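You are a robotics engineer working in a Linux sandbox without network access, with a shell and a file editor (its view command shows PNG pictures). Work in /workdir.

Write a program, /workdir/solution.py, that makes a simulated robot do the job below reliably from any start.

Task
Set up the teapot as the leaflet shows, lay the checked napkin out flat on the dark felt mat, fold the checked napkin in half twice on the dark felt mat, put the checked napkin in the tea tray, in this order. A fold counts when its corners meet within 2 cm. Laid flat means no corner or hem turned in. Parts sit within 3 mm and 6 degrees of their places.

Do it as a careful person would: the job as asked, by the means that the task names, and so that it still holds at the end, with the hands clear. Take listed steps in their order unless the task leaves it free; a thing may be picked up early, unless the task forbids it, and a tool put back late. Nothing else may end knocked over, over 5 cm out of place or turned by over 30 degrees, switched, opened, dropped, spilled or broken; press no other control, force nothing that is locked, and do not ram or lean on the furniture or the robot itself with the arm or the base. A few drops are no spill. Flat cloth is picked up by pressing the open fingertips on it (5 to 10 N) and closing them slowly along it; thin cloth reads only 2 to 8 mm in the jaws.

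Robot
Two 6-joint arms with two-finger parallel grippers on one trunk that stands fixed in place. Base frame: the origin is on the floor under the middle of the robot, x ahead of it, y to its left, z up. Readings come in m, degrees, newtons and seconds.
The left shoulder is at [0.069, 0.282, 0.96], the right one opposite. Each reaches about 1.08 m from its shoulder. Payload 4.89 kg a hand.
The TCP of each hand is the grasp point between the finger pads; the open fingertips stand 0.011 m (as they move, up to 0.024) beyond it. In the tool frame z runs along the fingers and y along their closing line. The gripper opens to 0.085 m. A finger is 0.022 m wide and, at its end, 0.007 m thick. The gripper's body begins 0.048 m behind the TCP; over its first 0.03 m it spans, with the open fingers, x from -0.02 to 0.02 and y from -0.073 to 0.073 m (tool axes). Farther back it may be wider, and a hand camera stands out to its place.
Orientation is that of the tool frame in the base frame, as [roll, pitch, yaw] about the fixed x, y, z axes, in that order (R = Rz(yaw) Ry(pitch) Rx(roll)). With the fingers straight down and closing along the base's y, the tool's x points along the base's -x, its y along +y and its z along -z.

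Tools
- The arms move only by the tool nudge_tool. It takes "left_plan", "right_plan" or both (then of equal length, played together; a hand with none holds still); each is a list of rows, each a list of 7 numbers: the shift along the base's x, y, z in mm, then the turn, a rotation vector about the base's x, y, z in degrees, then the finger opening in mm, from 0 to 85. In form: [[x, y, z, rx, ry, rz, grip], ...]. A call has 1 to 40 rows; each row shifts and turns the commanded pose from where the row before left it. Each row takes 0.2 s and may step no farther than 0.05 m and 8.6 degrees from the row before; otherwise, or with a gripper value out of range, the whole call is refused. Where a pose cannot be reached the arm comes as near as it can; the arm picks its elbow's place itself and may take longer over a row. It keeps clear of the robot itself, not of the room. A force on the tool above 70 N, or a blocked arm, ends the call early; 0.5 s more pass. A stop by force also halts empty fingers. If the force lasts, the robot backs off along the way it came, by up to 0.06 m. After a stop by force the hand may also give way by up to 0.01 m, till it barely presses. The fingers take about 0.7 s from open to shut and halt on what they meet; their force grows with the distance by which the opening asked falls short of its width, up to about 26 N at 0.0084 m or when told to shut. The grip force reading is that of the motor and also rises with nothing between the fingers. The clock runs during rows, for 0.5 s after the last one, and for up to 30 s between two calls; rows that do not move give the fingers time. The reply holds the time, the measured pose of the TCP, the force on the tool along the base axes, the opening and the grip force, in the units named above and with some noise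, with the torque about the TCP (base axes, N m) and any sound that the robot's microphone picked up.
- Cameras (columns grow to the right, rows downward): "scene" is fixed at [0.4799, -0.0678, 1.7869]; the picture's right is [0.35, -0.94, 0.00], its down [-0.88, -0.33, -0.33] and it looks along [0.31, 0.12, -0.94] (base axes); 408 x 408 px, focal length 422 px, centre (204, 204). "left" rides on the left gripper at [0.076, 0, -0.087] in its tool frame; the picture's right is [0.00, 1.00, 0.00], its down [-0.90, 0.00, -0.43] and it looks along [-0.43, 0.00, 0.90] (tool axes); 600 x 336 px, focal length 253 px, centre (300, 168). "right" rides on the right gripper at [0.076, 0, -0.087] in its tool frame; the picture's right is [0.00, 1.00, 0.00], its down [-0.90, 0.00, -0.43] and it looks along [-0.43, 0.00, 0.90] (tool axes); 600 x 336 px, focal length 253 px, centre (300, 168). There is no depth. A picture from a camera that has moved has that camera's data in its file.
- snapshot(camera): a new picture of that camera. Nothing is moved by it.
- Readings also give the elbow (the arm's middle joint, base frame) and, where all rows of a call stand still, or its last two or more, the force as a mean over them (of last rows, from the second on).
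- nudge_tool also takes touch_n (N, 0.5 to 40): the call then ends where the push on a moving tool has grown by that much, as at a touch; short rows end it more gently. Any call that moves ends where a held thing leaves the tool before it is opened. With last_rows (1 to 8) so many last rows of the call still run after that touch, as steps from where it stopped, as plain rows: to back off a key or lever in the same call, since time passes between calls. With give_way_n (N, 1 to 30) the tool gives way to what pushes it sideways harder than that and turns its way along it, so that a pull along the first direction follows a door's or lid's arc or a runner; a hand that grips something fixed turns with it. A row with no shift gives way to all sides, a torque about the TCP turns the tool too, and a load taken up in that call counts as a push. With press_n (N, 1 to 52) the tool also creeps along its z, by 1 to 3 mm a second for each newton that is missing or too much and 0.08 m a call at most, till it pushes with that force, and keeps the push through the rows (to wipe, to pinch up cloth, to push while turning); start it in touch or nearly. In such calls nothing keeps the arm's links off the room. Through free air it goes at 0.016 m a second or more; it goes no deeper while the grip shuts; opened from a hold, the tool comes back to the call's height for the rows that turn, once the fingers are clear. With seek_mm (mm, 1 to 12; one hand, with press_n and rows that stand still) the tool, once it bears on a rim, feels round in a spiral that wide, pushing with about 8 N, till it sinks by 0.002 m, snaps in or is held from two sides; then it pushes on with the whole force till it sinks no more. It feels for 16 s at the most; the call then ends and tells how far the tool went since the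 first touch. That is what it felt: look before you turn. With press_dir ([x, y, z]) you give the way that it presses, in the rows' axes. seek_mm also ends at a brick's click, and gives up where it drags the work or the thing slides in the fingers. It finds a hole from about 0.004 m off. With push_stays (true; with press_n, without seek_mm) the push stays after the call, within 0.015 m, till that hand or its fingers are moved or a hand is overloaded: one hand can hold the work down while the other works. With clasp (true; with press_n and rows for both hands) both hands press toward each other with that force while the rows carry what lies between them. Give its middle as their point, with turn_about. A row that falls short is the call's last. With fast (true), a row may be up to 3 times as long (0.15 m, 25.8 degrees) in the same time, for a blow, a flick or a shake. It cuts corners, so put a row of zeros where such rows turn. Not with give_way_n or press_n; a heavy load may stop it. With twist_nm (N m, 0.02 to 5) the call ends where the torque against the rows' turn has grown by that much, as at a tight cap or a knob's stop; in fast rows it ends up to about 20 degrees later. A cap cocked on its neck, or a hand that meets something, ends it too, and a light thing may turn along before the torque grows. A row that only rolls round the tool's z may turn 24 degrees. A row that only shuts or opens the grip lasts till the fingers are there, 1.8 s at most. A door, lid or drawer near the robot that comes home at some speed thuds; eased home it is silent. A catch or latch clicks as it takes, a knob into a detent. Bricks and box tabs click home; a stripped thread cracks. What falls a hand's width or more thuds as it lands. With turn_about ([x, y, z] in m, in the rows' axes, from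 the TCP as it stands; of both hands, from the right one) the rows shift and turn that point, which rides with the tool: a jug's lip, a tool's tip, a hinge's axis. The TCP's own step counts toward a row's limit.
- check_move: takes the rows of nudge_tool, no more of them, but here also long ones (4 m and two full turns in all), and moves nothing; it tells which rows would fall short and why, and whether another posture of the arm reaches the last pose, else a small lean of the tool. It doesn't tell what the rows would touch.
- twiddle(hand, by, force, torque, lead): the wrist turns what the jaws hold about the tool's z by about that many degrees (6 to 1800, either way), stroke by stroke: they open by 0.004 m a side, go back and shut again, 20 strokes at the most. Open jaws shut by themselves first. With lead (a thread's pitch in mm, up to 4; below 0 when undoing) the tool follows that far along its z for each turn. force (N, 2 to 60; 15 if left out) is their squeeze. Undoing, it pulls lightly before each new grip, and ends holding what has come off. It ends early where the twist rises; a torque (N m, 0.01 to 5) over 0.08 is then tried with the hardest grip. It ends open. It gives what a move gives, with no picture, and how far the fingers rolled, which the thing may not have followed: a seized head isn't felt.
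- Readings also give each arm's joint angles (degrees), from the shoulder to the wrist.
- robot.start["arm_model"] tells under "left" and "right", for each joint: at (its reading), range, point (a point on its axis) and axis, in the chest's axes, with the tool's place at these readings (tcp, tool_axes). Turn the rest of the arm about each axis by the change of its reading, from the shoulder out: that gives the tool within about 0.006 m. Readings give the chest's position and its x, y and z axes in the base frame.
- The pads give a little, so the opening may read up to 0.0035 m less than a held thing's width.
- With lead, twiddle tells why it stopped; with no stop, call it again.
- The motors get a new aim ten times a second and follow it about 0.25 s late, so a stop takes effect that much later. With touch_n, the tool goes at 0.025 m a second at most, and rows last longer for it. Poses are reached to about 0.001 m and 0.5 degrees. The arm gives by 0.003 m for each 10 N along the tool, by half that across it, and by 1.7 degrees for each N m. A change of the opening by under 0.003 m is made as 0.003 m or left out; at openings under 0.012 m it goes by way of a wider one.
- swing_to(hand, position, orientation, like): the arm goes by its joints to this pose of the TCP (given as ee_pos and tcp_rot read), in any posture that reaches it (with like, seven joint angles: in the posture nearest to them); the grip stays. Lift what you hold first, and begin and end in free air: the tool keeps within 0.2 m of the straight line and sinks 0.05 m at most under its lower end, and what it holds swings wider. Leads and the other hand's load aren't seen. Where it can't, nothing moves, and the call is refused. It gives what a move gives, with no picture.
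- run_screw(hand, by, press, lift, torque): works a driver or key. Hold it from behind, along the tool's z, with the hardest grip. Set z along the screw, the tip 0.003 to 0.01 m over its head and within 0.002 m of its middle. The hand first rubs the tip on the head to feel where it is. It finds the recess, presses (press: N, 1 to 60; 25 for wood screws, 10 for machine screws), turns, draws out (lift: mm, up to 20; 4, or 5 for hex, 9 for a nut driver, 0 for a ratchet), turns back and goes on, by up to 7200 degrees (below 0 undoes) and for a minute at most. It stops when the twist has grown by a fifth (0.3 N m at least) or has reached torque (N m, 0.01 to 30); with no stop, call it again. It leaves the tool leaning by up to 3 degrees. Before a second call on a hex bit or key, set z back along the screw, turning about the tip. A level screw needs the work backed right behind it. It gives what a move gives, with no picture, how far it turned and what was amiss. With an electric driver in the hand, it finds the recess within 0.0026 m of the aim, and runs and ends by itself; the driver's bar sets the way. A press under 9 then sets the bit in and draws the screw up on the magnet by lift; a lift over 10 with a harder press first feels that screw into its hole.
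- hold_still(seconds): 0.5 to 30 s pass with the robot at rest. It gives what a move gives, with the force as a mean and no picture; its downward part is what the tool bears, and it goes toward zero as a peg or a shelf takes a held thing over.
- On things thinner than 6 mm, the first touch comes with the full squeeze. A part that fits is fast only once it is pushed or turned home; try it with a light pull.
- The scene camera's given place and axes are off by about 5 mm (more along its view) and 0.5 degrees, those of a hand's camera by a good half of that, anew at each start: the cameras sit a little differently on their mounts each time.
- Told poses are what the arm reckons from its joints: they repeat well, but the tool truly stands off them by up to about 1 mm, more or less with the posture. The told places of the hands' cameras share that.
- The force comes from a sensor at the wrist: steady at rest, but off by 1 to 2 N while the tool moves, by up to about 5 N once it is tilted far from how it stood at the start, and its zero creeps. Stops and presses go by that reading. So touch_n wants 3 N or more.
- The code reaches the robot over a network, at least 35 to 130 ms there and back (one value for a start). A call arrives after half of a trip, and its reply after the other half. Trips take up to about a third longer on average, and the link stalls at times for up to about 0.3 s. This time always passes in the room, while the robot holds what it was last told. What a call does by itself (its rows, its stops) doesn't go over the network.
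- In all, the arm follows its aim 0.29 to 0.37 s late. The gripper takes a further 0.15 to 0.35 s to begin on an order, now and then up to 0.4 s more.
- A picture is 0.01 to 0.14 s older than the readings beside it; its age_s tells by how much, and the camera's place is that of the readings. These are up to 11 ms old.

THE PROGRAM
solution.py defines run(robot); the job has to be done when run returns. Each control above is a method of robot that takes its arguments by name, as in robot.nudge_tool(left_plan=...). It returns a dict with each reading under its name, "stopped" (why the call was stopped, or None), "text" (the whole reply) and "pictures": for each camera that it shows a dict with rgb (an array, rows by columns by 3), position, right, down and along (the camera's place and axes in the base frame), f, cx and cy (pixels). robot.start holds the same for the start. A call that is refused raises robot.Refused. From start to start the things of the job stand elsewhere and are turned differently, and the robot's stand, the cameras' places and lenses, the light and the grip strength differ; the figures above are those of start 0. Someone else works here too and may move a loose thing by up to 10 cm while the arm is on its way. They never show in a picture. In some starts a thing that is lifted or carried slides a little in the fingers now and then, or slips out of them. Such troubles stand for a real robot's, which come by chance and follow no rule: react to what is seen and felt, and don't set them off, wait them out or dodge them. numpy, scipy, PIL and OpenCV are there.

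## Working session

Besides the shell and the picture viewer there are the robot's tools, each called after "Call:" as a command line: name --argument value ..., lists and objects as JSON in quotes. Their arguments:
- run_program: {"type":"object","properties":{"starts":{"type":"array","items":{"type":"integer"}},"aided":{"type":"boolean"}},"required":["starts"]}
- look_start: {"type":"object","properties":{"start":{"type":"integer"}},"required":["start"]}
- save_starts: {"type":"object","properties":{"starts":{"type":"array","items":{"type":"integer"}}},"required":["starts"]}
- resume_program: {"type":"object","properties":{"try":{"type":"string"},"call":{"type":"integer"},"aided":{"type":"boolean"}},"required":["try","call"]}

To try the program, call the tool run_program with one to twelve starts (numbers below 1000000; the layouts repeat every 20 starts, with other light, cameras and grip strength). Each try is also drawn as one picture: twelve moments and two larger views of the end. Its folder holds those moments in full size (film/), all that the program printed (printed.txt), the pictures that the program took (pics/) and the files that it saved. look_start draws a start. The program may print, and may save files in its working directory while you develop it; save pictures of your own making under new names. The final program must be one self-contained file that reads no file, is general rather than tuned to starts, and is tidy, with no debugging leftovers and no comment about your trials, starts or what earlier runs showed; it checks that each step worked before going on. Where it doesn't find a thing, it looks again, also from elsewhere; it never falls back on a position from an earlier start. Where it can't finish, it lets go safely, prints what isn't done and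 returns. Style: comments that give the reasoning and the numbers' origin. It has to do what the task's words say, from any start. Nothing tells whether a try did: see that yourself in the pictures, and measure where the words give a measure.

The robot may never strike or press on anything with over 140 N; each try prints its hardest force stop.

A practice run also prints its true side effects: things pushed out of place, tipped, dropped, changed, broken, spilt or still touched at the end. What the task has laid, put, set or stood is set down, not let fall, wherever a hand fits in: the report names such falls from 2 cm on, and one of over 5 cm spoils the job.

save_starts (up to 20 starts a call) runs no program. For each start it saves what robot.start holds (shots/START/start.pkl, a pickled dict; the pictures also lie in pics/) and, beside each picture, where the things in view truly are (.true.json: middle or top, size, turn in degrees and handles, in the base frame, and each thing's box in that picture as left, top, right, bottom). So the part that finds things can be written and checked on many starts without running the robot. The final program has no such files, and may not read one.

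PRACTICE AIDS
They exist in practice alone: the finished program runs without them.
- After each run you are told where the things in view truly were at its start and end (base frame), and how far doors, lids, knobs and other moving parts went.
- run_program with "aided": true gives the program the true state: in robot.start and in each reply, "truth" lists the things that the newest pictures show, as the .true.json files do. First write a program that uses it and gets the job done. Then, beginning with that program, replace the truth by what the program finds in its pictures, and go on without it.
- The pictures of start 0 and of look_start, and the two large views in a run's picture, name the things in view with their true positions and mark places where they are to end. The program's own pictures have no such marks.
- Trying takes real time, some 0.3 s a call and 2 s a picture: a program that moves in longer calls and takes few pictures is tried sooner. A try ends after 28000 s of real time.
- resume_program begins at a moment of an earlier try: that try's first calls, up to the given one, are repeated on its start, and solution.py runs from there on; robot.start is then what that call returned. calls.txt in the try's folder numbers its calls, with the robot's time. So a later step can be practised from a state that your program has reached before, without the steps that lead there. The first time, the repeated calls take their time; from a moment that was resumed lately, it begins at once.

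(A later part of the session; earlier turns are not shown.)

```bash
cd /workdir/dev; cat p2_things.py
```

```text
# ---------------------------------------------------------------- the things and how to find them
# Sizes are in mm, measured in calibrated close-ups. A thing's frame has its origin in the
# middle of its foot and z up; the pot's x runs toward its handle.

def circle(radius, z, count=24):
    angle = np.arange(count) * 2 * np.pi / count
    return np.c_[radius * np.cos(angle), radius * np.sin(angle), np.full(count, z)] * MM


def rectangle(half_x, half_y, z):
    corners = np.array([(half_x, half_y, z), (-half_x, half_y, z), (-half_x, -half_y, z), (half_x, -half_y, z)])
    return np.stack([corners, np.roll(corners, -1, axis=0)], 1) * MM


def resampled(line, step):
    line = np.array(line, float)
    run = np.r_[0, np.cumsum(np.linalg.norm(np.diff(line, axis=0), axis=1))]
    return np.stack([np.interp(np.arange(step / 2, run[-1], step), run, column) for column in line.T], 1)


def curve(corners):
    """A smooth (r, z) line through the corners, in steps of 0.05 mm."""
    r, z = np.array(corners, float).T
    heights = np.arange(z[0], z[-1], 0.05)
    return np.c_[CubicSpline(z, r)(heights), heights]


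class Thing:
    """The shape and colours of something rigid.

    section: its cut through the axis as (r, z) corners; rings: circular edges (r, z);
    flanks: curved sides as (r, z) lines from the bottom up; tubes: (x, z, radius) lines;
    bars: straight edges; probes: (points, colour, wanted) for the rough search;
    posts: (x, y, radius, top) cylinders that enclose it, for clearance checks.
    """

    def __init__(self, name, probes, posts=(), section=None, rings=(), flanks=(), tubes=(), bars=None,
                 yaws=(0.0,), grid=3.0):
        self.name, self.probes, self.rings, self.bars, self.yaws = name, probes, rings, bars, yaws
        self.grid, self.posts = grid * MM, np.array(posts).reshape(-1, 4) * MM
        self.flanks = [curve(flank) * MM for flank in flanks]
        self.tubes = [resampled(tube, 3.5) * MM for tube in tubes]
        self.solid = np.zeros((200, 140), np.uint8)  # half-millimetre cells, z by r
        if section is not None:
            cv2.fillPoly(self.solid, [np.round(np.array(section) * 2).astype(np.int32)], 1)
            self.solid = cv2.erode(self.solid, np.ones((3, 3)))
        self.turns = len(yaws) > 1

    def posts_at(self, pose):
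        feet = pose.out(self.posts[:, :3] * (1, 1, 0))
        return np.c_[feet[:, :2], self.posts[:, 2], feet[:, 2] + self.posts[:, 3]]

    def blocks(self, points, eye):
        """Which points this thing hides from the eye, all in its own frame."""
        way = points[:, None] + unit(eye - points)[:, None] * np.arange(2, 120, 1.5)[:, None] * MM
        r, z = np.hypot(way[..., 0], way[..., 1]) * 2 / MM, way[..., 2] * 2 / MM
        inside = (z >= 0) & (self.solid[np.clip(z, 0, 199).astype(int), np.minimum(r, 139).astype(int)] > 0)
        for tube in self.tubes:
            for x, height, radius in tube[::2]:
                inside |= np.linalg.norm(way - (x, 0, height), axis=-1) < radius - 1 * MM
        return inside.any(1)

    def edges(self, eye):
        """Points and tangents of the edges and silhouettes that face the eye, in its own frame."""
        found = [] if self.bars is None else [segments(self.bars, int(np.clip(apart(*self.bars[0]) / (4 * MM), 4, 40)))]
        for radius, z in self.rings:
            points = circle(radius, z, 48)
            found.append((points, unit(np.cross(UP, points))))
        for flank in self.flanks:
            dr, dz = unit(np.gradient(flank, axis=0)).T
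            cosine = (flank[:, 0] + dr * (eye[2] - flank[:, 1]) / np.maximum(dz, 1e-3)) / apart(eye, (0, 0))
            real = np.abs(cosine) < 1
            for side in (1, -1) if real.any() else ():
                angle = np.radians(heading(eye)) + side * np.arccos(cosine[real])
                out = np.c_[np.cos(angle), np.sin(angle), 0 * angle]
                points = out * flank[real, :1] + UP * flank[real, 1:]
                tangents = unit(np.cross(out * dz[real, None] - UP * dr[real, None], eye - points))
                run = np.r_[0, np.cumsum(np.linalg.norm(np.diff(points, axis=0), axis=1))]
                spaced = np.unique(run // (3 * MM), return_index=True)[1]
                found.append((points[spaced], tangents[spaced]))
        for tube in self.tubes:
            middle = np.c_[tube[:, 0], 0 * tube[:, 0], tube[:, 1]]
            along = unit(np.gradient(middle, axis=0))
            found += [(middle + side * tube[:, 2:] * unit(np.cross(along, eye - middle)), along) for side in (1, -1)]
        points, tangents = map(np.concatenate, zip(*found))
        seen = ~self.blocks(points, eye)
        return points[seen], tangents[seen]

    def fit(self, view, pose, spread, others=(), **how):
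        """fit_pose for this thing; `others` are (thing, pose) pairs that may hide parts of it."""
        def outline(now):
            points, tangents = self.edges(now.into(view.camera.p))
            seen = view.shows(now.out(points))
            for thing, place in others:
                seen &= ~thing.blocks(place.into(now.out(points)), place.into(view.camera.p))
            return points[seen], tangents[seen]

        return fit_pose(view, outline, pose, spread, **how)

    def likeness(self, view, places, R):
        """0 to 1 for each of the places: how well the colours there fit this thing."""
        score = np.ones(len(places))
        for points, colour, wanted in self.probes:
            alive = np.flatnonzero(score > 0.08)
            score[score <= 0.08] = 0
            if len(alive):
                spots = places[alive, None] + points @ R.T
                if colour == "edge":
                    pixels, normals = view.normals(spots, np.cross(UP, points) @ R.T / MM / 25)
                    share = ramp(view.edge_strength(pixels, normals, 1.0).mean(1), 0.0, 0.6)
                else:
                    share = view.sample(view.colour(colour), view.pixel(spots)).mean(1)
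                score[alive] *= share if wanted else 1 - share
        return score

    def candidates(self, view, low, high, z, count=4):
        """The likeliest upright poses with the foot at height z, between the corners low and high."""
        x, y = np.meshgrid(np.arange(low[0], high[0], self.grid), np.arange(low[1], high[1], self.grid))
        places = np.c_[x.ravel(), y.ravel(), np.full(x.size, z)]
        first, colour, _ = self.probes[0]  # the first probe does not depend on the turn: a quick sieve
        places = places[view.sample(view.colour(colour), view.pixel(places[:, None] + first)).mean(1) > 0.3]
        scores = np.array([self.likeness(view, places, turned(yaw * UP)) for yaw in self.yaws])
        found = []
        while len(found) < count and scores.size and scores.max() > 0:
            turn, place = np.unravel_index(scores.argmax(), scores.shape)
            found.append((upright(places[place], self.yaws[turn]), scores.max()))
            scores[:, np.linalg.norm(places - places[place], axis=1) < 15 * MM] = 0
        return found


def spokes(radii, z, beside=0.0):
    """Points along the four arms of the cross, or that far beside them."""
    arm = np.array([(r, side * beside, z) for r in radii for side in ((1, -1) if beside else (0,))]) * MM
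    return np.concatenate([arm @ turned(yaw * UP).T for yaw in (0, 90, 180, 270)])


def line_points(*points):
    return np.array(points, float) * MM


NOTCH = np.array([[(50.3, y, 44), (55.3, y, 44)] for y in (3.7, -3.7)])
WARMER = Thing("warmer",
               probes=[(circle(53, 44, 12), "blue", True), (circle(25, 30, 12), "blue", True),
                       (circle(80, 20), "blue", False), (circle(56, 44), "edge", True)],
               section=[(0, 0), (56, 0), (56, 44), (50, 44), (50, 6), (0, 6)], rings=[(55.9, 44), (49.8, 44)],
               flanks=[[(55.9, 6), (55.9, 42)]],
               bars=np.concatenate([NOTCH @ turned(yaw * UP).T for yaw in (0, 90, 180, 270)]) * MM,
               posts=[(*circle(53, 0, 48)[k, :2] / MM, 4, 44) for k in range(48)])
GLASS = Thing("tealight glass",
              probes=[(circle(14, 11, 8), "warm", True), (circle(21, 12, 16), "warm", True),
                      (circle(40, 6, 8)[::2], "white", False), (circle(23.4, 12), "edge", True)],
              section=[(0, 0), (22, 0), (23.4, 2), (23.4, 13), (20.5, 13), (20.5, 3), (0, 3)],
              rings=[(23.4, 13), (20.5, 13), (23.4, 2.2), (20.5, 2.6)], flanks=[[(23.4, 2), (23.4, 13)]],
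              posts=[(0, 0, 23.5, 13)])
TEALIGHT = Thing("tealight",
                 probes=[(circle(7, 16, 6), "white", True), (circle(15, 16, 12), "white", True),
                         (circle(27, 16, 16), "white", False), (circle(19, 16), "edge", True)],
                 section=[(0, 0), (19, 0), (19, 16), (0, 16)], rings=[(19, 16), (19, 0.5)],
                 flanks=[[(19, 1), (19, 15)]], posts=[(0, 0, 19, 16)])
CROSS = Thing("warmer cross",
              probes=[(circle(1, 14, 3), "line", True), (spokes((12, 20, 28), 14), "line", True),
                      (spokes((38, 46, 55), 14), "line", True), (spokes((22, 45), 14, 12), "line", False),
                      (spokes((72,), 14), "line", False)],
              bars=np.concatenate([np.array([[(6, y, 14), (59, y, 14)] for y in (2, -2)]) @ turned(yaw * UP).T
                                   for yaw in (0, 90, 180, 270)]) * MM,
              posts=[(*p[:2] / MM, 5, 14) for p in spokes(range(0, 57, 8), 0)], yaws=np.arange(0, 90, 4.0), grid=2.0)
POT_SIDE = [(31.5, 2.4), (42.5, 8.4), (46.5, 16.4), (49.3, 27.4), (48.4, 38.4), (45.4, 50.4), (37.3, 62.4)]
POT = Thing("teapot",
            probes=[(circle(38, 62, 12), "blue", True), (circle(14, 76, 8), "blue", False),
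                    (circle(25, 76), "edge", True), (circle(110, 40, 12), "blue", False),
                    (line_points((58, 0, 60), (66, 0, 60), (74, 0, 58), (80, 0, 45)), "blue", True),
                    (line_points((-60, 0, 32), (-68, 0, 42), (-75, 0, 56), (-81, 0, 66)), "blue", True),
                    (line_points((68, 16, 60), (68, -16, 60), (-72, 18, 48), (-72, -18, 48)), "blue", False)],
            section=[(0, 0), *POT_SIDE, (30, 69), (28, 76), (25, 76), (25, 68), (45, 40), (40, 8), (0, 4)],
            rings=[(25, 76)], flanks=[POT_SIDE],
            tubes=[[(46, 58.2, 5.6), (66.8, 60.3, 5.6), (74.7, 56.6, 5.6), (78.4, 50.6, 5.6), (79.4, 35.9, 5.6),
                    (74.8, 26.5, 5.6), (69.8, 24, 5.6), (52, 20.9, 5.6)],
                   [(-53.4, 26.8, 9.1), (-66.2, 34.6, 7.8), (-69.5, 40.4, 7.2), (-73.7, 57.1, 5.8), (-83.8, 69.7, 4.9)]],
            posts=[(0, 0, 50, 50), (0, 0, 44, 62), (0, 0, 32, 76), (55, 0, 7, 65), (67, 0, 7, 65), (79, 0, 7, 62),
                   (-58, 0, 10, 42), (-70, 0, 8, 60), (-81, 0, 7, 75)], yaws=np.arange(0, 360, 6.0))
INFUSER = Thing("tea infuser",
                probes=[(circle(24.5, 60, 12), "grey", True), (circle(12, 60, 8), "grey", True),
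                        (circle(24.5, 60), "line", True), (circle(27.5, 60), "edge", True),
                        (circle(21.7, 60), "edge", True), (circle(38, 60, 12), "blue", False)],
                section=[(0, 0), (21, 0), (23.8, 3), (23.8, 50), (27.5, 50.5), (27.5, 60), (21.7, 60), (21.7, 4), (0, 4)],
                rings=[(27.5, 60.2), (21.7, 60.2), (27.5, 50.5), (23.8, 3)], flanks=[[(23.8, 4), (23.8, 48)]],
                posts=[(0, 0, 27.5, 60)], grid=2.0)
LID = Thing("teapot lid",
            probes=[(circle(10, 20, 6), "blue", True), (circle(22, 12, 12), "blue", True),
                    (circle(38, 10, 16), "blue", False), (circle(28, 10), "edge", True)],
            section=[(0, 0), (20, 0), (20, 6), (28, 7), (28, 10.3), (6.5, 16), (8.5, 28), (7, 33), (0, 33)],
            rings=[(28, 10.3)], flanks=[[(6.6, 17), (8.6, 27), (8.2, 31)]], posts=[(0, 0, 28, 14), (0, 0, 9, 33)])

MAT_HALF, MAT_THICK = 180.0, 3.0
MAT = Thing("felt mat",
            probes=[(circle(120, 0, 12), "felt", True), (segments(rectangle(168, 168, 0), 8)[0], "felt", True),
                    (segments(rectangle(192, 192, 0), 8)[0], "felt", False)],
            bars=rectangle(MAT_HALF, MAT_HALF, 0), yaws=np.arange(-45, 45, 5.0), grid=8.0)
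TRAY_FLOOR, TRAY_INSIDE = 6.0, np.array([186.0, 111.0])
TRAY = Thing("tea tray",
             probes=[(circle(60, 6, 12), "warm", True), (segments(rectangle(185, 110, 24), 8)[0], "warm", True),
                     (segments(rectangle(215, 138, 10), 8)[0], "warm", False)],
             bars=rectangle(194, 119, 21), yaws=np.arange(-90, 90, 5.0), grid=8.0,
             posts=[(*p[:2] / MM, 7, 24) for p in segments(rectangle(190, 115, 0), 36)[0]])


def colour_cast(view, mat):
    """The tint that a camera gives the grey felt."""
    x, y = np.meshgrid(*[np.linspace(-0.16, 0.16, 25)] * 2)
    points = mat.out(np.c_[x.ravel(), y.ravel(), 0 * x.ravel()])
    pixels = view.pixel(points[view.shows(points)])[None]
    return tuple(float(np.median(view.sample(tint, pixels))) + old for tint, old in zip(view.tint(), view.cast))
```

```bash
cd /workdir/dev; cat p3_table.py
```

```text
# ---------------------------------------------------------------- what stands where

PARTS = (GLASS, TEALIGHT, CROSS, POT, INFUSER, LID)  # in the leaflet's order


def note(*words):
    print(*words)


class Table:
    """Knows where things stand, finds them again, and moves the hands safely among them."""

    def __init__(self, rig):
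        self.rig = rig
        self.place = {}                      # thing -> its pose when last seen
        self.level = {}                      # hand -> height of the felt as that arm reckons it
        self.scene_shift = np.zeros(3)       # what the scene camera's findings are off by
        self.front = 0.0                     # x of the table's near edge

    # -- surveying

    def parked(self, hand):
        """Beside and in front of the table, out of the scene camera's sight lines."""
        return tool((hand.base[0] + 0.36, hand.base[1] + hand.side * 0.03, hand.base[2] + 0.05))

    def park(self, *hands):
        for hand in hands or self.rig.hands:
            if np.linalg.norm(hand.pose.p - self.parked(hand).p) > 0.02:
                self.travel(hand, self.parked(hand))

    def scene(self):
        view = self.rig.scene()
        view.camera = view.camera.moved(self.scene_shift)
        return view

    def survey(self):
        """Calibrates the cameras and finds mat, tray, warmer and the loose parts."""
        rig = self.rig
        rig.go({hand: [self.parked(hand)] for hand in rig.hands})
        view = self.scene()
        found = MAT.candidates(view, (0.5, -0.6), (1.1, 0.6), TABLE + MAT_THICK * MM, 1)
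        if not found or found[0][1] < 0.3:
            raise Stuck("the felt mat is not to be seen")
        rough = MAT.fit(view, found[0][0], (10, 10, 0, 0, 0, 5))[0]
        rig.cast = colour_cast(view, rough)
        for hand in rig.hands:
            self.place[MAT] = self.calibrate(hand, rough)
        self.scene_shift = at(self.place[MAT].p - rough.p, 0)
        self.front = self.place[MAT].p[0] - (MAT_HALF + 35) * MM
        view = self.scene()
        middle = self.place[MAT].p
        found = TRAY.candidates(view, middle - (0.3, 0.7, 0), middle + (0.3, 0.7, 0), TABLE, 1)
        if not found or found[0][1] < 0.3:
            raise Stuck("the tea tray is not to be seen")
        self.place[TRAY] = TRAY.fit(view, found[0][0], (10, 10, 0, 0, 0, 5))[0]
        for thing in (WARMER, *PARTS):
            self.spot(thing, view)

    def calibrate(self, hand, mat):
        """Looks at the mat from two sides: the fingers tell the camera's mount, the mat's
        edges (a 36 cm square) its place and height, the felt the colour cast."""
        pictures = [self.rig.robot.start["pictures"][hand.name]]
        for yaw, back, lean in ((-20, 0.12, 0), (-50, 0.17, 15)):
            hand.go(tool(mat.p - back * toward(hand.side * yaw) + 0.24 * UP, hand.side * yaw, lean), rest=1)
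            pictures.append(hand.picture())
        hand.go(self.parked(hand))
        mount, share = camera_on_tool(pictures)
        if share > 0.5:
            hand.mount = mount
        views = [hand.view(picture) for picture in pictures[1:]]
        fits = [MAT.fit(view, mat, (15, 15, 5, 0, 0, 3), reaches=(16, 8, 4, 2, 1.5, 1.5))[0] for view in views]
        mat = upright(np.mean([fit.p for fit in fits], axis=0), fits[0].yaw)
        hand.cast = colour_cast(views[0], mat)
        self.level[hand] = mat.p[2]
        note("cal", hand.name, share, mount.p - CAMERA.p, [f.p for f in fits], hand.cast)
        return mat

    def ground(self, xy, hand=None):
        """Height of what lies under xy: felt, tray or bare table."""
        felt = self.level[hand or self.rig.right]
        if np.all(np.abs(self.place[TRAY].into(at(xy, 0))[:2]) < TRAY_INSIDE * MM):
            return felt + (TRAY_FLOOR - MAT_THICK) * MM
        if np.all(np.abs(self.place[MAT].into(at(xy, 0))[:2]) < MAT_HALF * MM):
            return felt
        return felt - MAT_THICK * MM

    def spot(self, thing, view):
        """Looks for a thing in a scene picture, first where it last was. Tells whether it was found."""
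        middle, last = self.place[MAT].p, self.place.get(thing)
        # Wood is as warm as amber glass, and the leaflet's drawings are as blue as the warmer.
        least = 0.7 if thing is GLASS else 0.45
        if last:
            for pose, score in thing.candidates(view, last.p - 0.008, last.p + 0.008, middle[2], 1):
                if score > least and abs(wrap(pose.yaw - last.yaw, 90 if thing is CROSS else 180)) * thing.turns < 10:
                    return True
        for pose, score in thing.candidates(view, middle - (0.25, 0.65, 0), middle + (0.25, 0.6, 0), middle[2], 8):
            if score > least and (thing is not WARMER or self.ground(pose.p) > self.ground(middle)):
                self.place[thing] = upright(at(pose.p, self.ground(pose.p)), pose.yaw)
                return True
        return False

    def others(self, thing):
        return [(other, pose) for other, pose in self.place.items() if other is not thing and other.solid.any()]

    def measure(self, thing, view, near, radius, z=None):
        """The thing's exact pose in a hand's picture, searched within `radius` of `near`, or None."""
        best, best_share = None, 0.55
        for rough, score in thing.candidates(view, near - radius, near + radius, near[2] if z is None else z, 3):
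            if score < 0.2 or best_share > 0.75:
                break
            for flip in (0, 180) if thing is POT else (0,):  # from afar, spout and handle look alike
                pose, share = thing.fit(view, upright(rough.p, rough.yaw + flip), (5, 5, 2, 3, 3, 5 * thing.turns),
                                        self.others(thing), reaches=(6, 4, 2.5, 1.5, 1.5))
                if share > best_share:
                    best, best_share = pose, share
        note("measure", thing.name, None if best is None else (best.p, best.yaw, best.tilt), best_share)
        return best

    def refit(self, thing, view, pose):
        """The exact pose of a thing that is known to a few millimetres, or None if it is not there."""
        best, best_share = None, 0.45
        for shift in np.array([(0, 0, 0), (0, 0, -1), (1, 0, 0), (-1, 0, 0), (0, 1, 0), (0, -1, 0), (0, 0, 1)]) * 2.5 * MM:
            fit, share = thing.fit(view, pose, (3, 3, 3, 3, 3, 4 * thing.turns), self.others(thing),
                                   reaches=(5, 3, 2, 1.5, 1.5), start=pose.moved(shift))
            if share > best_share + 0.02:
                best, best_share = fit, share
            if best_share > 0.85:
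                break
        note("refit", thing.name, None if best is None else ((best.p - pose.p) / MM, wrap(best.yaw - pose.yaw), best.tilt), best_share)
        return best

    def search(self, thing):
        """Looks the table over with the hands' cameras for a part that the scene camera does not show."""
        middle = self.place[MAT].p
        for hand, aside in ((self.rig.right, 0.0), (self.rig.right, -0.28), (self.rig.left, 0.12), (self.rig.left, 0.35)):
            for ahead in (-0.1, 0.08):
                spot = middle + (ahead, aside, 0)
                self.travel(hand, tool(spot + (-0.05, 0, 0.17), 0, 5))
                view = hand.view()
                pose = self.measure(thing, view, spot, 0.2, self.ground(spot, hand))
                if pose:
                    self.place[thing] = pose
                    return
            self.park(hand)
        raise Stuck(f"the {thing.name} is not to be found")

    # -- keeping clear

    def posts(self, skip=()):
        return np.concatenate([thing.posts_at(pose) for thing, pose in self.place.items() if thing not in skip])

    def clearance(self, points, posts):
        """Least distance from the points to the posts, or to the leaflet that leans back
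        from about 8 cm behind the mat."""
        middle = self.place[MAT].p
        leaflet = middle[0] + (MAT_HALF + 70) * MM + 0.4 * (points[:, 2] - middle[2]) - points[:, 0]
        low, high = points.min(0) - 0.1, points.max(0) + 0.1
        posts = posts[np.all((posts[:, :2] > low[:2]) & (posts[:, :2] < high[:2]), axis=1)]
        gaps = np.maximum(np.linalg.norm(points[:, None, :2] - posts[:, :2], axis=2) - posts[:, 2],
                          points[:, None, 2] - posts[:, 3])
        return min(gaps.min(initial=0.1), leaflet.min())

    def route(self, start, via, goal, points, posts, margin):
        """Poses from start by way of `via` to goal, each raised as far as the posts ask, and those raises."""
        run = np.cumsum([0, apart(start.p, via), apart(via, goal.p) + 1e-6])
        shares = np.linspace(0, 1, int(max(run[2] / 0.015, swept_angle(start, goal) / 6, abs(start.p[2] - goal.p[2]) / 0.02)) + 2)
        poses = between(start, goal, shares)
        raises = []
        for pose, share in zip(poses, shares):
            pose.p[:2] = [np.interp(share * run[2], run, corners) for corners in zip(start.p[:2], via, goal.p[:2])]
            spots = pose.out(points)
            near = posts[np.linalg.norm(posts[:, :2] - pose.p[:2], axis=1) < 0.2 + posts[:, 2]]
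            over = np.linalg.norm(spots[:, None, :2] - near[:, :2], axis=2) < near[:, 2] + margin
            raises.append((near[:, 3] + 0.6 * margin - spots[:, 2:])[over].max(initial=0))
        # The arm rounds corners, so it climbs two steps early and not much steeper than 45 degrees.
        steps = np.abs(np.subtract.outer(*[np.arange(len(poses))] * 2))
        raises = (np.array(raises) - 0.02 * np.maximum(steps - 1, 0)).max(1)
        return [pose.raised(height) for pose, height in zip(poses, raises)], raises

    def travel(self, hand, goal, load=None, skip=(), land=True):
        """Goes to `goal` over or round what stands about; without `land` it stays above what is there.

        A load (points in the tool frame) goes slowly and by the lowest way, so that it does
        not fall far if it slips. Returns why the move stopped early, or None.
        """
        start, posts, points = hand.pose, self.posts(skip), gripper_points(hand.opening)
        vias, margin, speed = [start.p[:2]], 25 * MM, 0.22
        if load is not None:
            points, margin, speed = np.concatenate([points, load]), 14 * MM, 0.1
            middle, way = (start.p + goal.p) / 2, goal.p - start.p
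            vias += [(middle + along * way + aside * unit(np.cross(UP, way)))[:2]
                     for along in (-0.5, -0.25, 0, 0.25, 0.5) for aside in (-0.18, -0.12, -0.06, 0.06, 0.12, 0.18)]

        def cost(route):
            poses, raises = route
            lengths = np.linalg.norm(np.diff([pose.p for pose in poses], axis=0), axis=1)
            beyond = min(pose.p[0] for pose in poses) < min(start.p[0], goal.p[0], self.front + 0.04) - 0.01
            return lengths @ (1 + (raises[1:] / 0.025) ** 2) + 10 * beyond + 10 * (not hand.reaches(*poses, spare=0))

        poses, raises = min((self.route(start, via, goal, points, posts, margin) for via in vias), key=cost)
        legs = [[poses[0]]] * bool(raises[0] > 3 * MM) + [poses[1:]] + [[goal]] * bool(land and raises[-1] > 0)
        for leg in legs:
            stopped = hand.go(*leg, speed=speed)
            if stopped:
                return stopped
        return None
```

```bash
cd /workdir/dev; cat p4_tea.py
```

```text
# ---------------------------------------------------------------- setting up the teapot

class Step:
    """One panel of the leaflet. Lengths in mm.

    on, seat: what the part goes on and how far above that its foot ends; entry: how far above
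    the seat it first meets an edge; width: what the jaws read on it; tips: how far above its
    foot the lowest corner of the fingertips goes; lean: the most that the tool may lean at the
    seat; turns: the turns against the warmer that are right, if it is not round.
    """

    def __init__(self, on, seat, entry, width, tips, lean, turns=None):
        self.on, self.seat, self.entry, self.width = on, seat * MM, entry * MM, width
        self.tips, self.lean, self.turns = tips * MM, lean, turns


STEPS = {GLASS: Step(WARMER, seat=6, entry=3, width=46.8, tips=4.5, lean=20),
         TEALIGHT: Step(GLASS, seat=3, entry=10, width=38, tips=8, lean=20),
         CROSS: Step(WARMER, seat=35.5, entry=8.5, width=4, tips=3, lean=25, turns=(0, 90, 180, 270)),
         POT: Step(WARMER, seat=49.5, entry=0.5, width=6.5, tips=70.5, lean=15, turns=(-90,)),
         INFUSER: Step(POT, seat=25.5, entry=50.5, width=55, tips=49.5, lean=25),
         LID: Step(INFUSER, seat=53, entry=7, width=17, tips=16.5, lean=25)}
PLAY = 16.0        # the jaws open this much wider than the part, mm
LOOK = 55 * MM     # a picture from this far back shows the whole part clear of the fingers
CARRY = 10 * MM    # how high things are carried where the way is free


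class Grasp:
    """A way to take a part: the tool's pose in the part's frame."""

    def __init__(self, thing, pose, yaw, lean, side=0):
        step = STEPS[thing]
        self.thing, self.yaw, self.lean, self.side = thing, yaw, lean, side
        point = (step.tips + 11 * MM * abs(np.sin(np.radians(lean))) * (thing is not POT)) * UP
        if thing is CROSS:  # by one arm, clear of the two that cross it
            point = point - 22 * MM * toward(yaw) * (-1 if lean < 0 else 1)
        if thing is POT:  # the belly is wider than the jaws, so by the rim, one finger inside
            point = point + 26.3 * MM * side * toward(yaw + 90)
        level = upright(pose.p, pose.yaw)
        self.tool = level.inverse() @ tips_at(pose.p + point, step.width, yaw, lean)

    def at(self, pose):
        return upright(pose.p, pose.yaw) @ self.tool

    def again(self, pose, planned):
        """The same grasp on the part as it was measured from close by."""
        turn = wrap(pose.yaw - planned.yaw, 90) if self.thing is CROSS else 0
        return Grasp(self.thing, pose, self.yaw + turn, self.lean, self.side)


def backed(pose, distance=LOOK):
    return pose.moved(-distance * pose.R[:, 2])


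def outline_points(thing):
    """Points round a thing's foot, for carrying it clear of others."""
    return np.concatenate([circle(r / MM, 0, 12 if r > 15 * MM else 4) + (x, y, 0) for x, y, r, _ in thing.posts])


class TeaSet:
    """Builds the set up in the leaflet's order. Only the right arm reaches the warmer."""

    def __init__(self, table):
        self.table, self.rig, self.place = table, table.rig, table.place
        self.seated = [WARMER]

    def set_up(self):
        self.measure_warmer()
        for thing in PARTS:
            for _ in range(10):  # a part takes one move, or up to three with relays; the rest are second tries
                if self.move(*self.approach(thing)):
                    self.seated.append(thing)
                    break
            else:
                raise Stuck(f"the {thing.name} is not in its place")
        self.table.park()

    def measure_warmer(self):
        hand = self.rig.right
        if WARMER not in self.place:
            raise Stuck("the warmer is not to be seen")
        rough = self.place[WARMER]
        for aside in (0, 25, -25):
            yaw = heading(rough.p - hand.base) + aside
            self.table.travel(hand, backed(tips_at(rough.p + 0.05 * UP - 0.02 * toward(yaw), OPEN, yaw, 10), 0.04))
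            view = hand.view()
            found = self.table.measure(WARMER, view, rough.p, 0.03)
            if found:
                # The notches, found by trying them all round, say how the cross and the spout lie.
                points, tangents = segments(WARMER.bars, 3)
                turns = [upright(found.p, yaw) for yaw in np.arange(-45, 45, 1.0)]
                scores = [view.edge_strength(*view.normals(turn.out(points)[None], tangents @ turn.R.T), 0.7).mean()
                          for turn in turns]
                self.place[WARMER] = WARMER.fit(view, turns[int(np.argmax(scores))], (2, 2, 2, 0, 0, 1), reaches=(2, 1.5, 1.5))[0]
                note("warmer", self.place[WARMER].p, self.place[WARMER].yaw, np.sort(scores)[[-1, -8]])
                return
        raise Stuck("the warmer is not to be made out")

    def seat(self, thing, turn=0.0):
        step = STEPS[thing]
        return upright(self.place[step.on].p + step.seat * UP, self.place[WARMER].yaw + turn)

    def sits(self, thing, pose):
        """Within 2 mm and 4 degrees, which leaves 1 mm and 2 degrees for the error of measuring.
        Heights are measured less well, but a part that has caught on an edge stands 3 mm higher or more."""
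        seat, turns = self.seat(thing), STEPS[thing].turns
        askew = min(abs(wrap(pose.yaw - seat.yaw - turn)) for turn in turns) if turns else 0
        note("sits", thing.name, (pose.p - seat.p) / MM, askew, pose.tilt)
        return apart(pose.p, seat.p) < 2 * MM and -4 * MM < pose.p[2] - seat.p[2] < 2.5 * MM and max(askew, pose.tilt) < 4

    # -- planning

    def grasps(self, thing, hand, without=None):
        """The grasps that this hand reaches with room to spare, the best first."""
        pose = self.place[thing]
        step, azimuth = STEPS[thing], heading(pose.p - hand.base)
        yaws = wrap(pose.yaw + np.arange(0, 360, 90)) if thing is CROSS else wrap(azimuth + np.arange(-150, 151, 15))
        points = gripper_points(step.width + PLAY)
        skip = [thing, without] + [other for other in self.seated if other is not WARMER or thing not in (GLASS, TEALIGHT)]
        posts, ground = self.table.posts(skip), self.table.ground(pose.p, hand)
        found = []
        for yaw, lean, side in itertools.product(yaws, range(0, 41, 5), (1, -1) if thing is POT else (0,)):
            # Leaning only serves the reach, so it is always away from the robot.
            lean *= 1 if abs(wrap(yaw - azimuth)) <= 90 else -1
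            grasp = Grasp(thing, pose, yaw, lean, side)
            goal = grasp.at(pose)
            if hand.reaches(goal, goal.raised(0.02), backed(goal)) and abs(lean) <= (30 if thing is POT else 40):
                room = min(self.table.clearance(tool_pose.out(points), posts) for tool_pose in (goal, backed(goal, LOOK / 2)))
                if room > 3 * MM and goal.out(points[-27:])[:, 2].min() > ground + 10 * MM:
                    found.append((abs(lean) / 10 + abs(wrap(yaw - azimuth)) / 60 + 3 * ramp(room, 20 * MM, 0), grasp))
        return [grasp for _, grasp in sorted(found, key=lambda pair: pair[0])]

    def way_in(self, grasp):
        """The part's pose in its seat with which the right arm gets it there in this grasp, or None."""
        hand, thing = self.rig.right, grasp.thing
        step = STEPS[thing]
        if abs(grasp.lean) > step.lean:
            return None
        turns = step.turns
        if turns is None:
            ahead = heading(self.seat(thing).p - hand.base) - yaw_and_swing(grasp.tool)[0] - self.place[WARMER].yaw
            turns = [ahead] if grasp.lean >= 0 else [ahead + 150, ahead - 150]
        for turn in turns:
            goal = grasp.at(self.seat(thing, turn))
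            if hand.reaches(goal, goal.raised(step.entry + 0.01), goal.raised(0.035), spare=8 * MM):
                return self.seat(thing, turn)
        return None

    def relay(self, thing, wanted):
        """(hand, grasp, place): the shortest move of a part to a free place on the mat that `wanted` likes."""
        pose, posts, points = self.place[thing], self.table.posts([thing]), gripper_points(STEPS[thing].width + PLAY)
        options = [(hand, grasp) for hand in self.rig.hands for grasp in self.grasps(thing, hand)[:4]]
        steps = np.arange(-0.12, 0.121, 0.02)
        spots = [self.place[MAT].out((x, y, 0)) for x in steps for y in steps]
        for spot in sorted(spots, key=lambda spot: apart(spot, pose.p)) if options else ():
            for turn in (0, 45, -45) if thing is POT else (0,):
                goal = upright(spot, pose.yaw + turn)
                if self.table.clearance(goal.out(outline_points(thing)), posts) < 20 * MM or not wanted(goal):
                    continue
                for hand, grasp in sorted(options, key=lambda option: abs(option[1].lean)):
                    goal = upright(at(spot, self.table.level[hand]), goal.yaw)
                    held = grasp.at(goal)
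                    if hand.reaches(held, backed(held)) and self.table.clearance(held.out(points), posts) > 10 * MM:
                        return hand, grasp, goal
        return None

    def plan(self, thing):
        """The next move for this part: into its seat, else nearer, else a neighbour out of the way."""
        pose, right = self.place[thing], self.rig.right
        for grasp in self.grasps(thing, right):
            seat = self.way_in(grasp)
            if seat:
                return right, grasp, seat
        move = self.relay(thing, lambda goal: apart(goal.p, right.base) < 0.87 and apart(goal.p, pose.p) > 0.03)
        others = [other for other in PARTS if other is not thing and other in self.place and other not in self.seated]
        for other in sorted(others, key=lambda other: apart(self.place[other].p, pose.p))[:2]:
            if move:
                break
            points = gripper_points(STEPS[thing].width + PLAY)
            needs = [grasp.at(pose).out(points) for hand in self.rig.hands for grasp in self.grasps(thing, hand, other)[:6]]
            move = self.relay(other, lambda goal: any(self.table.clearance(need, other.posts_at(goal)) > 15 * MM
                                                      for need in needs))
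        if not move:
            raise Stuck(f"no hand gets at the {thing.name}")
        return move

    # -- doing

    def find_loose(self):
        """Finds the parts that are still to go in anew: someone may have moved them."""
        self.table.park()
        view = self.table.scene()
        for thing in PARTS:
            if thing not in self.seated and not self.on_warmer(thing) and not self.table.spot(thing, view):
                self.place.pop(thing, None)

    def on_warmer(self, thing):
        return thing in self.place and apart(self.place[thing].p, self.place[WARMER].p) < 0.04

    def approach(self, thing):
        """Plans the next move and brings the hand to where it sees the part lie as planned."""
        for attempt in range(8):
            if not self.on_warmer(thing) and (attempt == 0 or thing not in self.place):
                self.find_loose()
            if thing not in self.place:
                self.table.search(thing)
            hand, grasp, goal = self.plan(thing)
            part, planned = grasp.thing, self.place[grasp.thing]
            self.table.park(*(other for other in self.rig.hands if other is not hand))
            hand.set_grip(STEPS[part].width + PLAY)
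            self.table.travel(hand, backed(grasp.at(planned)))
            view = hand.view()
            if self.on_warmer(part):
                pose = self.table.refit(part, view, planned)
            else:
                pose = self.table.measure(part, view, planned.p, 0.025, self.table.ground(planned.p, hand))
            if pose is None:
                del self.place[part]
                self.place.pop(thing, None)
                continue
            self.place[part] = pose
            turn = wrap(pose.yaw - planned.yaw, 90 if part is CROSS else 360) * part.turns
            if apart(pose.p, planned.p) < 10 * MM and abs(turn) < 10:
                return hand, grasp.again(pose, planned), goal
        raise Stuck(f"the {thing.name} is not to be found")

    def holds(self, hand, thing):
        """The pads give by up to 3.5 mm; empty jaws go on to 9 mm under the width, or shut."""
        width = STEPS[thing].width
        return max(width - 5, 1.5) < hand.opening < width + 4

    def let_go(self, hand, thing):
        hand.set_grip(STEPS[thing].width + 12)
        hand.go(backed(hand.pose, 0.02), speed=0.05)
        hand.go(backed(hand.pose, LOOK - 0.02), speed=0.1, rest=1)

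    def in_hand(self, hand, thing, held):
        """The part's pose in the tool frame; it shifts as the jaws close and may slide later."""
        view = hand.view()
        pose = self.table.refit(thing, view, view.gripper @ held)
        return held if pose is None else view.gripper.inverse() @ pose

    def move(self, hand, grasp, goal):
        """Takes a part and puts it at `goal`. Tells whether it then sits in its seat."""
        thing, step = grasp.thing, STEPS[grasp.thing]
        into_seat = apart(goal.p, self.place[WARMER].p) < 0.02
        start = grasp.at(self.place[thing])
        hand.go(backed(start, 0.02), speed=0.1)
        hand.settle(backed(start, 0.02), within=0.5 * MM)
        if not hand.go(start, touch_n=5):
            hand.set_grip(step.width - 9)  # 9 mm short gives the full squeeze
        note("take", thing.name, hand.name, grasp.yaw, grasp.lean, hand.opening, self.rig.reading["stopped"])
        if not self.holds(hand, thing):
            self.let_go(hand, thing)
            return False

        # A steep grip on the pot's rim does not last, so on the mat the pot only skims the felt.
        lift = 3 * MM if thing is POT and not into_seat else CARRY
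        hand.go(start.raised(lift), speed=0.04, rest=1)
        held = self.in_hand(hand, thing, grasp.tool.inverse())
        over = grasp.at(goal).raised(lift)
        self.table.travel(hand, over, held.out(outline_points(thing)), skip=[thing], land=not into_seat)
        if self.holds(hand, thing):
            if into_seat:
                self.insert(hand, thing, held, goal)
            else:
                hand.go(over.raised(-lift - 3 * MM), speed=0.01, touch_n=4)
        arrived = self.holds(hand, thing)
        last = hand.pose @ held
        self.let_go(hand, thing)
        if arrived and not into_seat:
            self.place[thing] = upright(last.p, last.yaw)
            return False
        pose = self.table.refit(thing, hand.view(), goal) if apart(last.p, goal.p) < 0.03 else None
        if pose is None:
            del self.place[thing]
            return False
        self.place[thing] = pose
        return into_seat and self.sits(thing, pose)

    def insert(self, hand, thing, held, seat):
        """Lowers the held part into its seat; where it meets an edge it tries a little to each side."""
        step = STEPS[thing]
        for aside in np.array([(0, 0), (0, 0), (1, 0), (-1, 0), (0, 1), (0, -1)]) * 1.3 * MM:
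            held = self.in_hand(hand, thing, held)
            goal = seat.moved(at(aside, 0)) @ held.inverse()
            above = goal.raised(step.entry + 3 * MM)
            hand.go(above.raised(max(0, hand.pose.p[2] - above.p[2])), above, speed=0.06)
            hand.settle(above)
            hand.go(goal.raised(-2.5 * MM), speed=0.01, touch_n=4)
            gap = hand.pose.p[2] - goal.p[2]
            note("insert", thing.name, "gap", gap / MM, "tilt", (hand.pose @ held).tilt, "slack", hand.slack(above))
            # The fingers meet the glass's rim 2 mm before the tealight is down.
            if gap < (4.5 if thing is TEALIGHT else 2.0) * MM or not self.holds(hand, thing):
                return
            hand.go(above, speed=0.03, rest=1)
        hand.go(goal, speed=0.01, touch_n=4)
```

```bash
cd /workdir/dev; cat p5_sheet.py; cat dbg.py e8.py
```

```text
# ---------------------------------------------------------------- seeing the napkin
# Measured on the napkin lying flat: a 278 mm square with seven stripes each way, 12 mm wide.
# The outer stripes run 14 mm from two neighbouring hems and 25 mm from the other two.

NAPKIN = 278 * MM
MARGINS = (14.3, 25.5)


class Corner:
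    """A point of the outline; `inward` halves its angle. `score` (up to 1) tells how well the
    stripes there fit a true corner."""

    def __init__(self, p, inward, score=0.0):
        self.p, self.inward, self.score = p, inward, score

    @property
    def true(self):
        return self.score > 0.75


def corner_patterns(steps):
    """How red a corner is along its two hems, for each pair of margins and small errors in them."""
    def stripes(margin):
        return ramp(np.abs(wrap(steps - margin, NAPKIN / MM / 7)), 8, 4)

    patterns = []
    for a, b, off_a, off_b in itertools.product(MARGINS, MARGINS, (-2.5, 0, 2.5), (-2.5, 0, 2.5)):
        pattern = np.add.outer(stripes(a + off_a), stripes(b + off_b)).ravel()
        patterns.append(unit(pattern - pattern.mean()))
    return np.array(patterns)


class Sheet:
    """The napkin in one picture, redrawn in 1 mm cells as seen from straight above."""

    STEPS = np.arange(3, 37, 1.5)
    PATTERNS = corner_patterns(STEPS)

    def __init__(self, view, low, high, z):
        self.view, self.low, self.z = view, np.array(low[:2]), z
        x, y = np.meshgrid(np.arange(low[0], high[0], MM), np.arange(low[1], high[1], MM), indexing="ij")
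        self.grid = np.dstack([x, y])
        pixels = view.pixel(np.dstack([x, y, np.full(x.shape, z)]))
        # Tints (red, blue) against the felt: cream (0.06, -0.13), stripe (0.22, -0.14), table
        # (-0.14, -0.18), tray (0.21, -0.35). Glare washes them out, but only the cloth glares in red.
        red, blue = view.tint()
        fit = np.maximum(ramp(red - blue, 0.07, 0.19) * ramp(blue, -0.29, -0.21),
                         ramp(view.smooth[..., 0], 215, 235) * ramp(blue, -0.2, -0.12) * ramp(red, -0.08, -0.03))
        blind = cv2.dilate(view.hidden().astype(np.uint8), np.ones((5, 5)))
        self.blind = view.sample(blind, pixels) > 0
        self.red = np.clip(view.sample(red.astype(np.float32), pixels), 0.06, 0.4)
        cloth = (view.sample(fit.astype(np.float32), pixels) > 0.5) & ~self.blind
        cloth = ndimage.binary_fill_holes(ndimage.binary_closing(ndimage.binary_opening(cloth), iterations=2))
        labels, count = ndimage.label(cloth)
        # Only the napkin has both cream and deep red in it.
        cream, crossings = (np.bincount(labels[part], minlength=count + 2)[1:] for part in (self.red < 0.12, self.red > 0.3))
        likeness = np.minimum(cream / 10, crossings)
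        self.found = likeness.max() > 60
        self.mask = labels == likeness.argmax() + 1
        if self.found:
            line = max(cv2.findContours(self.mask.astype(np.uint8), cv2.RETR_EXTERNAL, cv2.CHAIN_APPROX_NONE)[0], key=len)
            run = np.r_[0, np.cumsum(np.linalg.norm(np.diff(line[:, 0], axis=0), axis=1))]
            cells = line[np.searchsorted(run, np.arange(run[-1])), 0, ::-1]  # one for each millimetre
            self.outline = self.sharpened(ndimage.gaussian_filter1d(self.points(cells), 1.0, axis=0, mode="wrap"))
            self.middle = self.points(np.argwhere(self.mask)).mean(0)
            self.share = cv2.contourArea(self.outline[:, :2].astype(np.float32)) / NAPKIN ** 2
            unseen = ndimage.binary_dilation(np.pad(self.blind[1:-1, 1:-1], 1, constant_values=True), iterations=3)
            self.cut = unseen[tuple(cells.T)]

    def points(self, cells):
        return np.c_[self.low + cells * MM, np.full(len(cells), self.z)]

    def sharpened(self, line):
        """Blur spreads the bright cloth's tint by a pixel or two; its edge is where the colour changes fastest."""
        outward = unit(np.cross(np.roll(line, -4, 0) - np.roll(line, 4, 0), UP))
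        outward *= np.sign(((line - line.mean(0)) * outward).sum())
        steps = np.arange(-6, 3.1, 0.5) * MM
        colours = self.view.sample(self.view.smooth, self.view.pixel(line[:, None] + steps[:, None] * outward[:, None]))
        slope = ndimage.uniform_filter1d(np.linalg.norm(colours[:, 4:] - colours[:, :-4], axis=2), 7, axis=0, mode="wrap")
        return line + ndimage.uniform_filter1d(steps[2:-2][slope.argmax(1)], 7, mode="wrap")[:, None] * outward

    def values(self, image, points):
        return ndimage.map_coordinates(image.astype(np.float32), ((points[..., :2] - self.low) / MM).T, order=1).T

    def corner(self, index):
        """The outline at this index, taken for a corner."""
        def stretch(way, start, end):
            return self.outline.take(index + way * np.arange(start, end), axis=0, mode="wrap")

        point = self.outline[index]
        near = np.argwhere(self.mask & (np.linalg.norm(self.grid - point[:2], axis=2) < 35 * MM))
        best = Corner(point, unit(self.points(near).mean(0) - point))
        for length in (16, 28):  # a hem may soon vanish under another layer
            sides = [stretch(way, 4, length) for way in (-1, 1)]
            hems = [unit(side[-4:].mean(0) - side[:4].mean(0)) for side in sides]
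            if abs(hems[0] @ hems[1]) > 0.45:
                continue
            back_to_tip = np.linalg.lstsq(np.c_[hems[0], -hems[1]], sides[1].mean(0) - sides[0].mean(0), rcond=None)[0]
            tip = sides[0].mean(0) + back_to_tip[0] * hems[0]
            patch = tip + MM * (self.STEPS[:, None, None] * hems[0] + self.STEPS[None, :, None] * hems[1])
            red = (self.values(self.red, patch) * self.values(self.mask, patch)).ravel()
            score = (self.PATTERNS @ unit(red - red.mean())).max() - 20 * max(apart(tip, point) - 3 * MM, 0)
            if score > max(best.score, 0.5):
                best = Corner(tip, unit(hems[0] + hems[1]), score)
        return best

    def corners(self):
        """The outline's sharp outward bends, the likeliest true corner first."""
        back, ahead = (unit(np.roll(self.outline, way, 0) - self.outline) for way in (18, -18))
        sharp = (back * ahead).sum(1)
        peaks = (sharp == ndimage.maximum_filter1d(sharp, 21, mode="wrap")) & (sharp > -0.7)
        peaks &= self.values(self.mask, self.outline + 4 * MM * unit(back + ahead)) > 0.5
        peaks &= ~ndimage.maximum_filter1d(self.cut, 25, mode="wrap")
        return sorted(map(self.corner, np.flatnonzero(peaks)), key=lambda corner: -corner.score)

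    def extreme(self, measure):
        """The corner at which `measure`, one value for each point of the outline, is greatest."""
        blunt = self.corner(int(measure.argmax()))
        return max([blunt, *(corner for corner in self.corners() if apart(corner.p, blunt.p) < 15 * MM)],
                   key=lambda corner: corner.score)

    def square(self):
        """The four corners of a napkin that lies more or less open: near left, near right, far left, far right."""
        yaw = wrap(self.box()[0].yaw, 90)
        return [self.extreme(self.outline @ toward(yaw + turn)) for turn in (135, -135, 45, -45)]

    def box(self):
        """The tightest rectangle round the outline: its frame, with x along the shorter side,
        and its half sides."""
        middle, sides, angle = cv2.minAreaRect((self.outline[:, :2] / MM).astype(np.float32))
        return upright(at(np.array(middle) * MM, self.z), angle + 90 * (sides[0] > sides[1])), np.sort(sides) * MM / 2


np.set_printoptions(suppress=True, precision=4, linewidth=200)
def truth_of(reply):
    out = {}
    for t in reply.get("truth") or []:
        out.setdefault(t["name"] + ("_top" if "top" in t else ""), t)
    return out
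def shot(rig, cam, name):
    r = rig.robot.snapshot(camera=cam)
    cv2.imwrite(f"{name}.png", r["pictures"][cam]["rgb"][:, :, ::-1])
    import pickle
    r["last"] = {k: v for k, v in rig.reading.items() if k != "pictures"}
    pickle.dump(r, open(f"{name}.pkl", "wb"))
    return r
def state(hand, label=""):
    r = hand.rig.reading
    n = hand.name
    print(label, n, "p", hand.pose.p, "F", r[n + "_contact_force"], "T", r[n + "_ft_torque"], "w %.1f" % hand.opening, "gf", r[n + "_gripper_force"], r.get("stopped"), "t", r["time_s"])
def note(*words):
    def f(w):
        if isinstance(w, (float, np.floating)): return round(float(w), 3)
        if isinstance(w, tuple): return " ".join(str(f(x)) for x in w)
        return w
    print(*[f(w) for w in words])
def save_state(table, name="state.pkl"):
    import pickle
    rig = table.rig
    pickle.dump(dict(start=rig.robot.start if not hasattr(rig, "start0") else rig.start0, cast=rig.cast,
                     hands={h.name: (h.mount.p, h.mount.R, h.cast, table.level[h], h.grip) for h in rig.hands},
                     place={t.name: (p.p, p.R) for t, p in table.place.items()}, shift=table.scene_shift, front=table.front), open(name, "wb"))
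def load_state(robot, path):
    import pickle
    d = pickle.load(open(path, "rb"))
    class Stub: start = d["start"]
    rig = Rig(Stub); rig.robot = robot; rig.start0 = d["start"]; rig.cast = d["cast"]
    rig.reading = robot.hold_still(seconds=0.5)
    table = Table(rig)
    for h in rig.hands:
        p, R, h.cast, table.level[h], h.grip = d["hands"][h.name]; h.mount = Pose(p, R)
    things = {t.name: t for t in (MAT, TRAY, WARMER, *PARTS)}
    table.place.update({things[n]: Pose(*v) for n, v in d["place"].items()})
    table.scene_shift, table.front = d["shift"], d["front"]
    return table
def nap(rig, label, cam="scene"):
    r = shot(rig, cam, label)
    t = truth_of(r).get("checked napkin")
    print(label, None if t is None else {k: v for k, v in t.items() if k not in ("name", "box", "corners")})
    return t
_seen = [0]
_RIG = []
_snap0 = Hand.picture
def _picture(self):
    r = self.rig.robot.snapshot(camera=self.name); _RIG[:] = [r, self.rig]
    return r["pictures"][self.name]
Hand.picture = _picture
def seen(label, sh):
    import pickle
    _seen[0] += 1; name = "%02d%s" % (_seen[0], label)
    r, rig = _RIG
    t = truth_of(r).get("checked napkin")
    v = sh.view; c = sh.middle if sh.found and label != "close" else at(sh.low + np.array(sh.mask.shape) * MM / 2, sh.z)
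    half = 200 if label != "close" else 100; sc = 200 / half
    s = np.arange(-half, half, 1 / sc) * MM
    X, Y = np.meshgrid(-s, -s, indexing="ij")
    im = v.sample(v.rgb, v.pixel(np.dstack([c[0] + X, c[1] + Y, 0 * X + sh.z])))[:, :, ::-1].copy()
    def px(q): return (int((c[1] - q[1] + half * MM) / MM * sc), int((c[0] - q[0] + half * MM) / MM * sc))
    if sh.found:
        for p, cut in zip(sh.outline[::3], sh.cut[::3]): cv2.circle(im, px(p), 0, (0, 0, 255) if cut else (255, 255, 0), -1)
        for k in sh.corners():
            col = (0, 255, 0) if k.true else (0, 255, 255)
            cv2.line(im, px(k.p), px(k.p - 0.015 * k.inward), col, 2 if k.true else 1)
            if k.score > 0.4: cv2.putText(im, "%d" % (k.score * 100), px(k.p - 0.02 * k.inward + (0, 0.015, 0)), 0, 0.45, col, 1)
    if t and "own_corners" in t:
        K = np.array(t["own_corners"])
        for k, p in enumerate(K):
            q = v.on_level(v.pixel(p), sh.z); cv2.circle(im, px(q), 7, (255, 0, 0), 1); cv2.putText(im, str(k), px(q + (-0.012, -0.008, 0)), 0, 0.4, (255, 0, 0), 1)
        D = np.linalg.norm(K[:, None] - K, axis=2) / MM
        print(name, "t", rig.reading["time_s"], "open", t["lies_open"], "top", t["top_z"], "K", (K * 1000).round().astype(int).tolist(), "near", np.sort(D, 1)[:, 1].max().round(), "all", D.max().round())
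    cv2.imwrite(name + ".png", im)
    pickle.dump(dict(rgb=v.rgb, f=v.f, c=v.centre, cam=(v.camera.p, v.camera.R), grip=None if v.gripper is None else (v.gripper.p, v.gripper.R), opening=v.opening, cast=v.cast, low=sh.low, shape=sh.mask.shape, z=sh.z, t=t), open(name + ".pkl", "wb"))

def snap(label, *cams):
    rig = _RIG[1]
    for cam in cams or ("scene",):
        _seen[0] += 1; name = "%02d%s" % (_seen[0], label)
        r = rig.robot.snapshot(camera=cam)
        im = r["pictures"][cam]["rgb"][:, :, ::-1]
        if cam == "scene": im = cv2.resize(im[90:330, 70:310], (400, 400), interpolation=cv2.INTER_CUBIC)
        else: im = im[::-1, ::-1][:, 100:500]
        cv2.imwrite(name + ".png", im)
        t = truth_of(r).get("checked napkin")
        if t and "own_corners" in t and cam == (cams or ("scene",))[0]:
            print(name, "t", rig.reading["time_s"], "open", t["lies_open"], "K", (np.array(t["own_corners"]) * 1000).round().astype(int).tolist(), "tips", [(tips(h) * 1000).round().astype(int).tolist() for h in rig.hands], "w", [round(h.opening, 1) for h in rig.hands])
class TimeUp(Exception): pass
_nudge = Rig.nudge
LIMIT = 1250
def _limited(self, plans, **o):
    if self.reading["time_s"] > LIMIT: raise TimeUp()
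    return _nudge(self, plans, **o)
Rig.nudge = _limited
def run(robot):
    import traceback
    rig = Rig(robot); table = Table(rig)
    try:
        table.survey()
        TeaSet(table).set_up()
        save_state(table)
        print("TEA DONE", rig.reading["time_s"])
        Napkin(table).finish()
        print("ALL DONE", rig.reading["time_s"])
        table.park()
    except (Stuck, TimeUp) as e:
        print("STUCK", repr(e))
    except Exception:
        print(traceback.format_exc())
```

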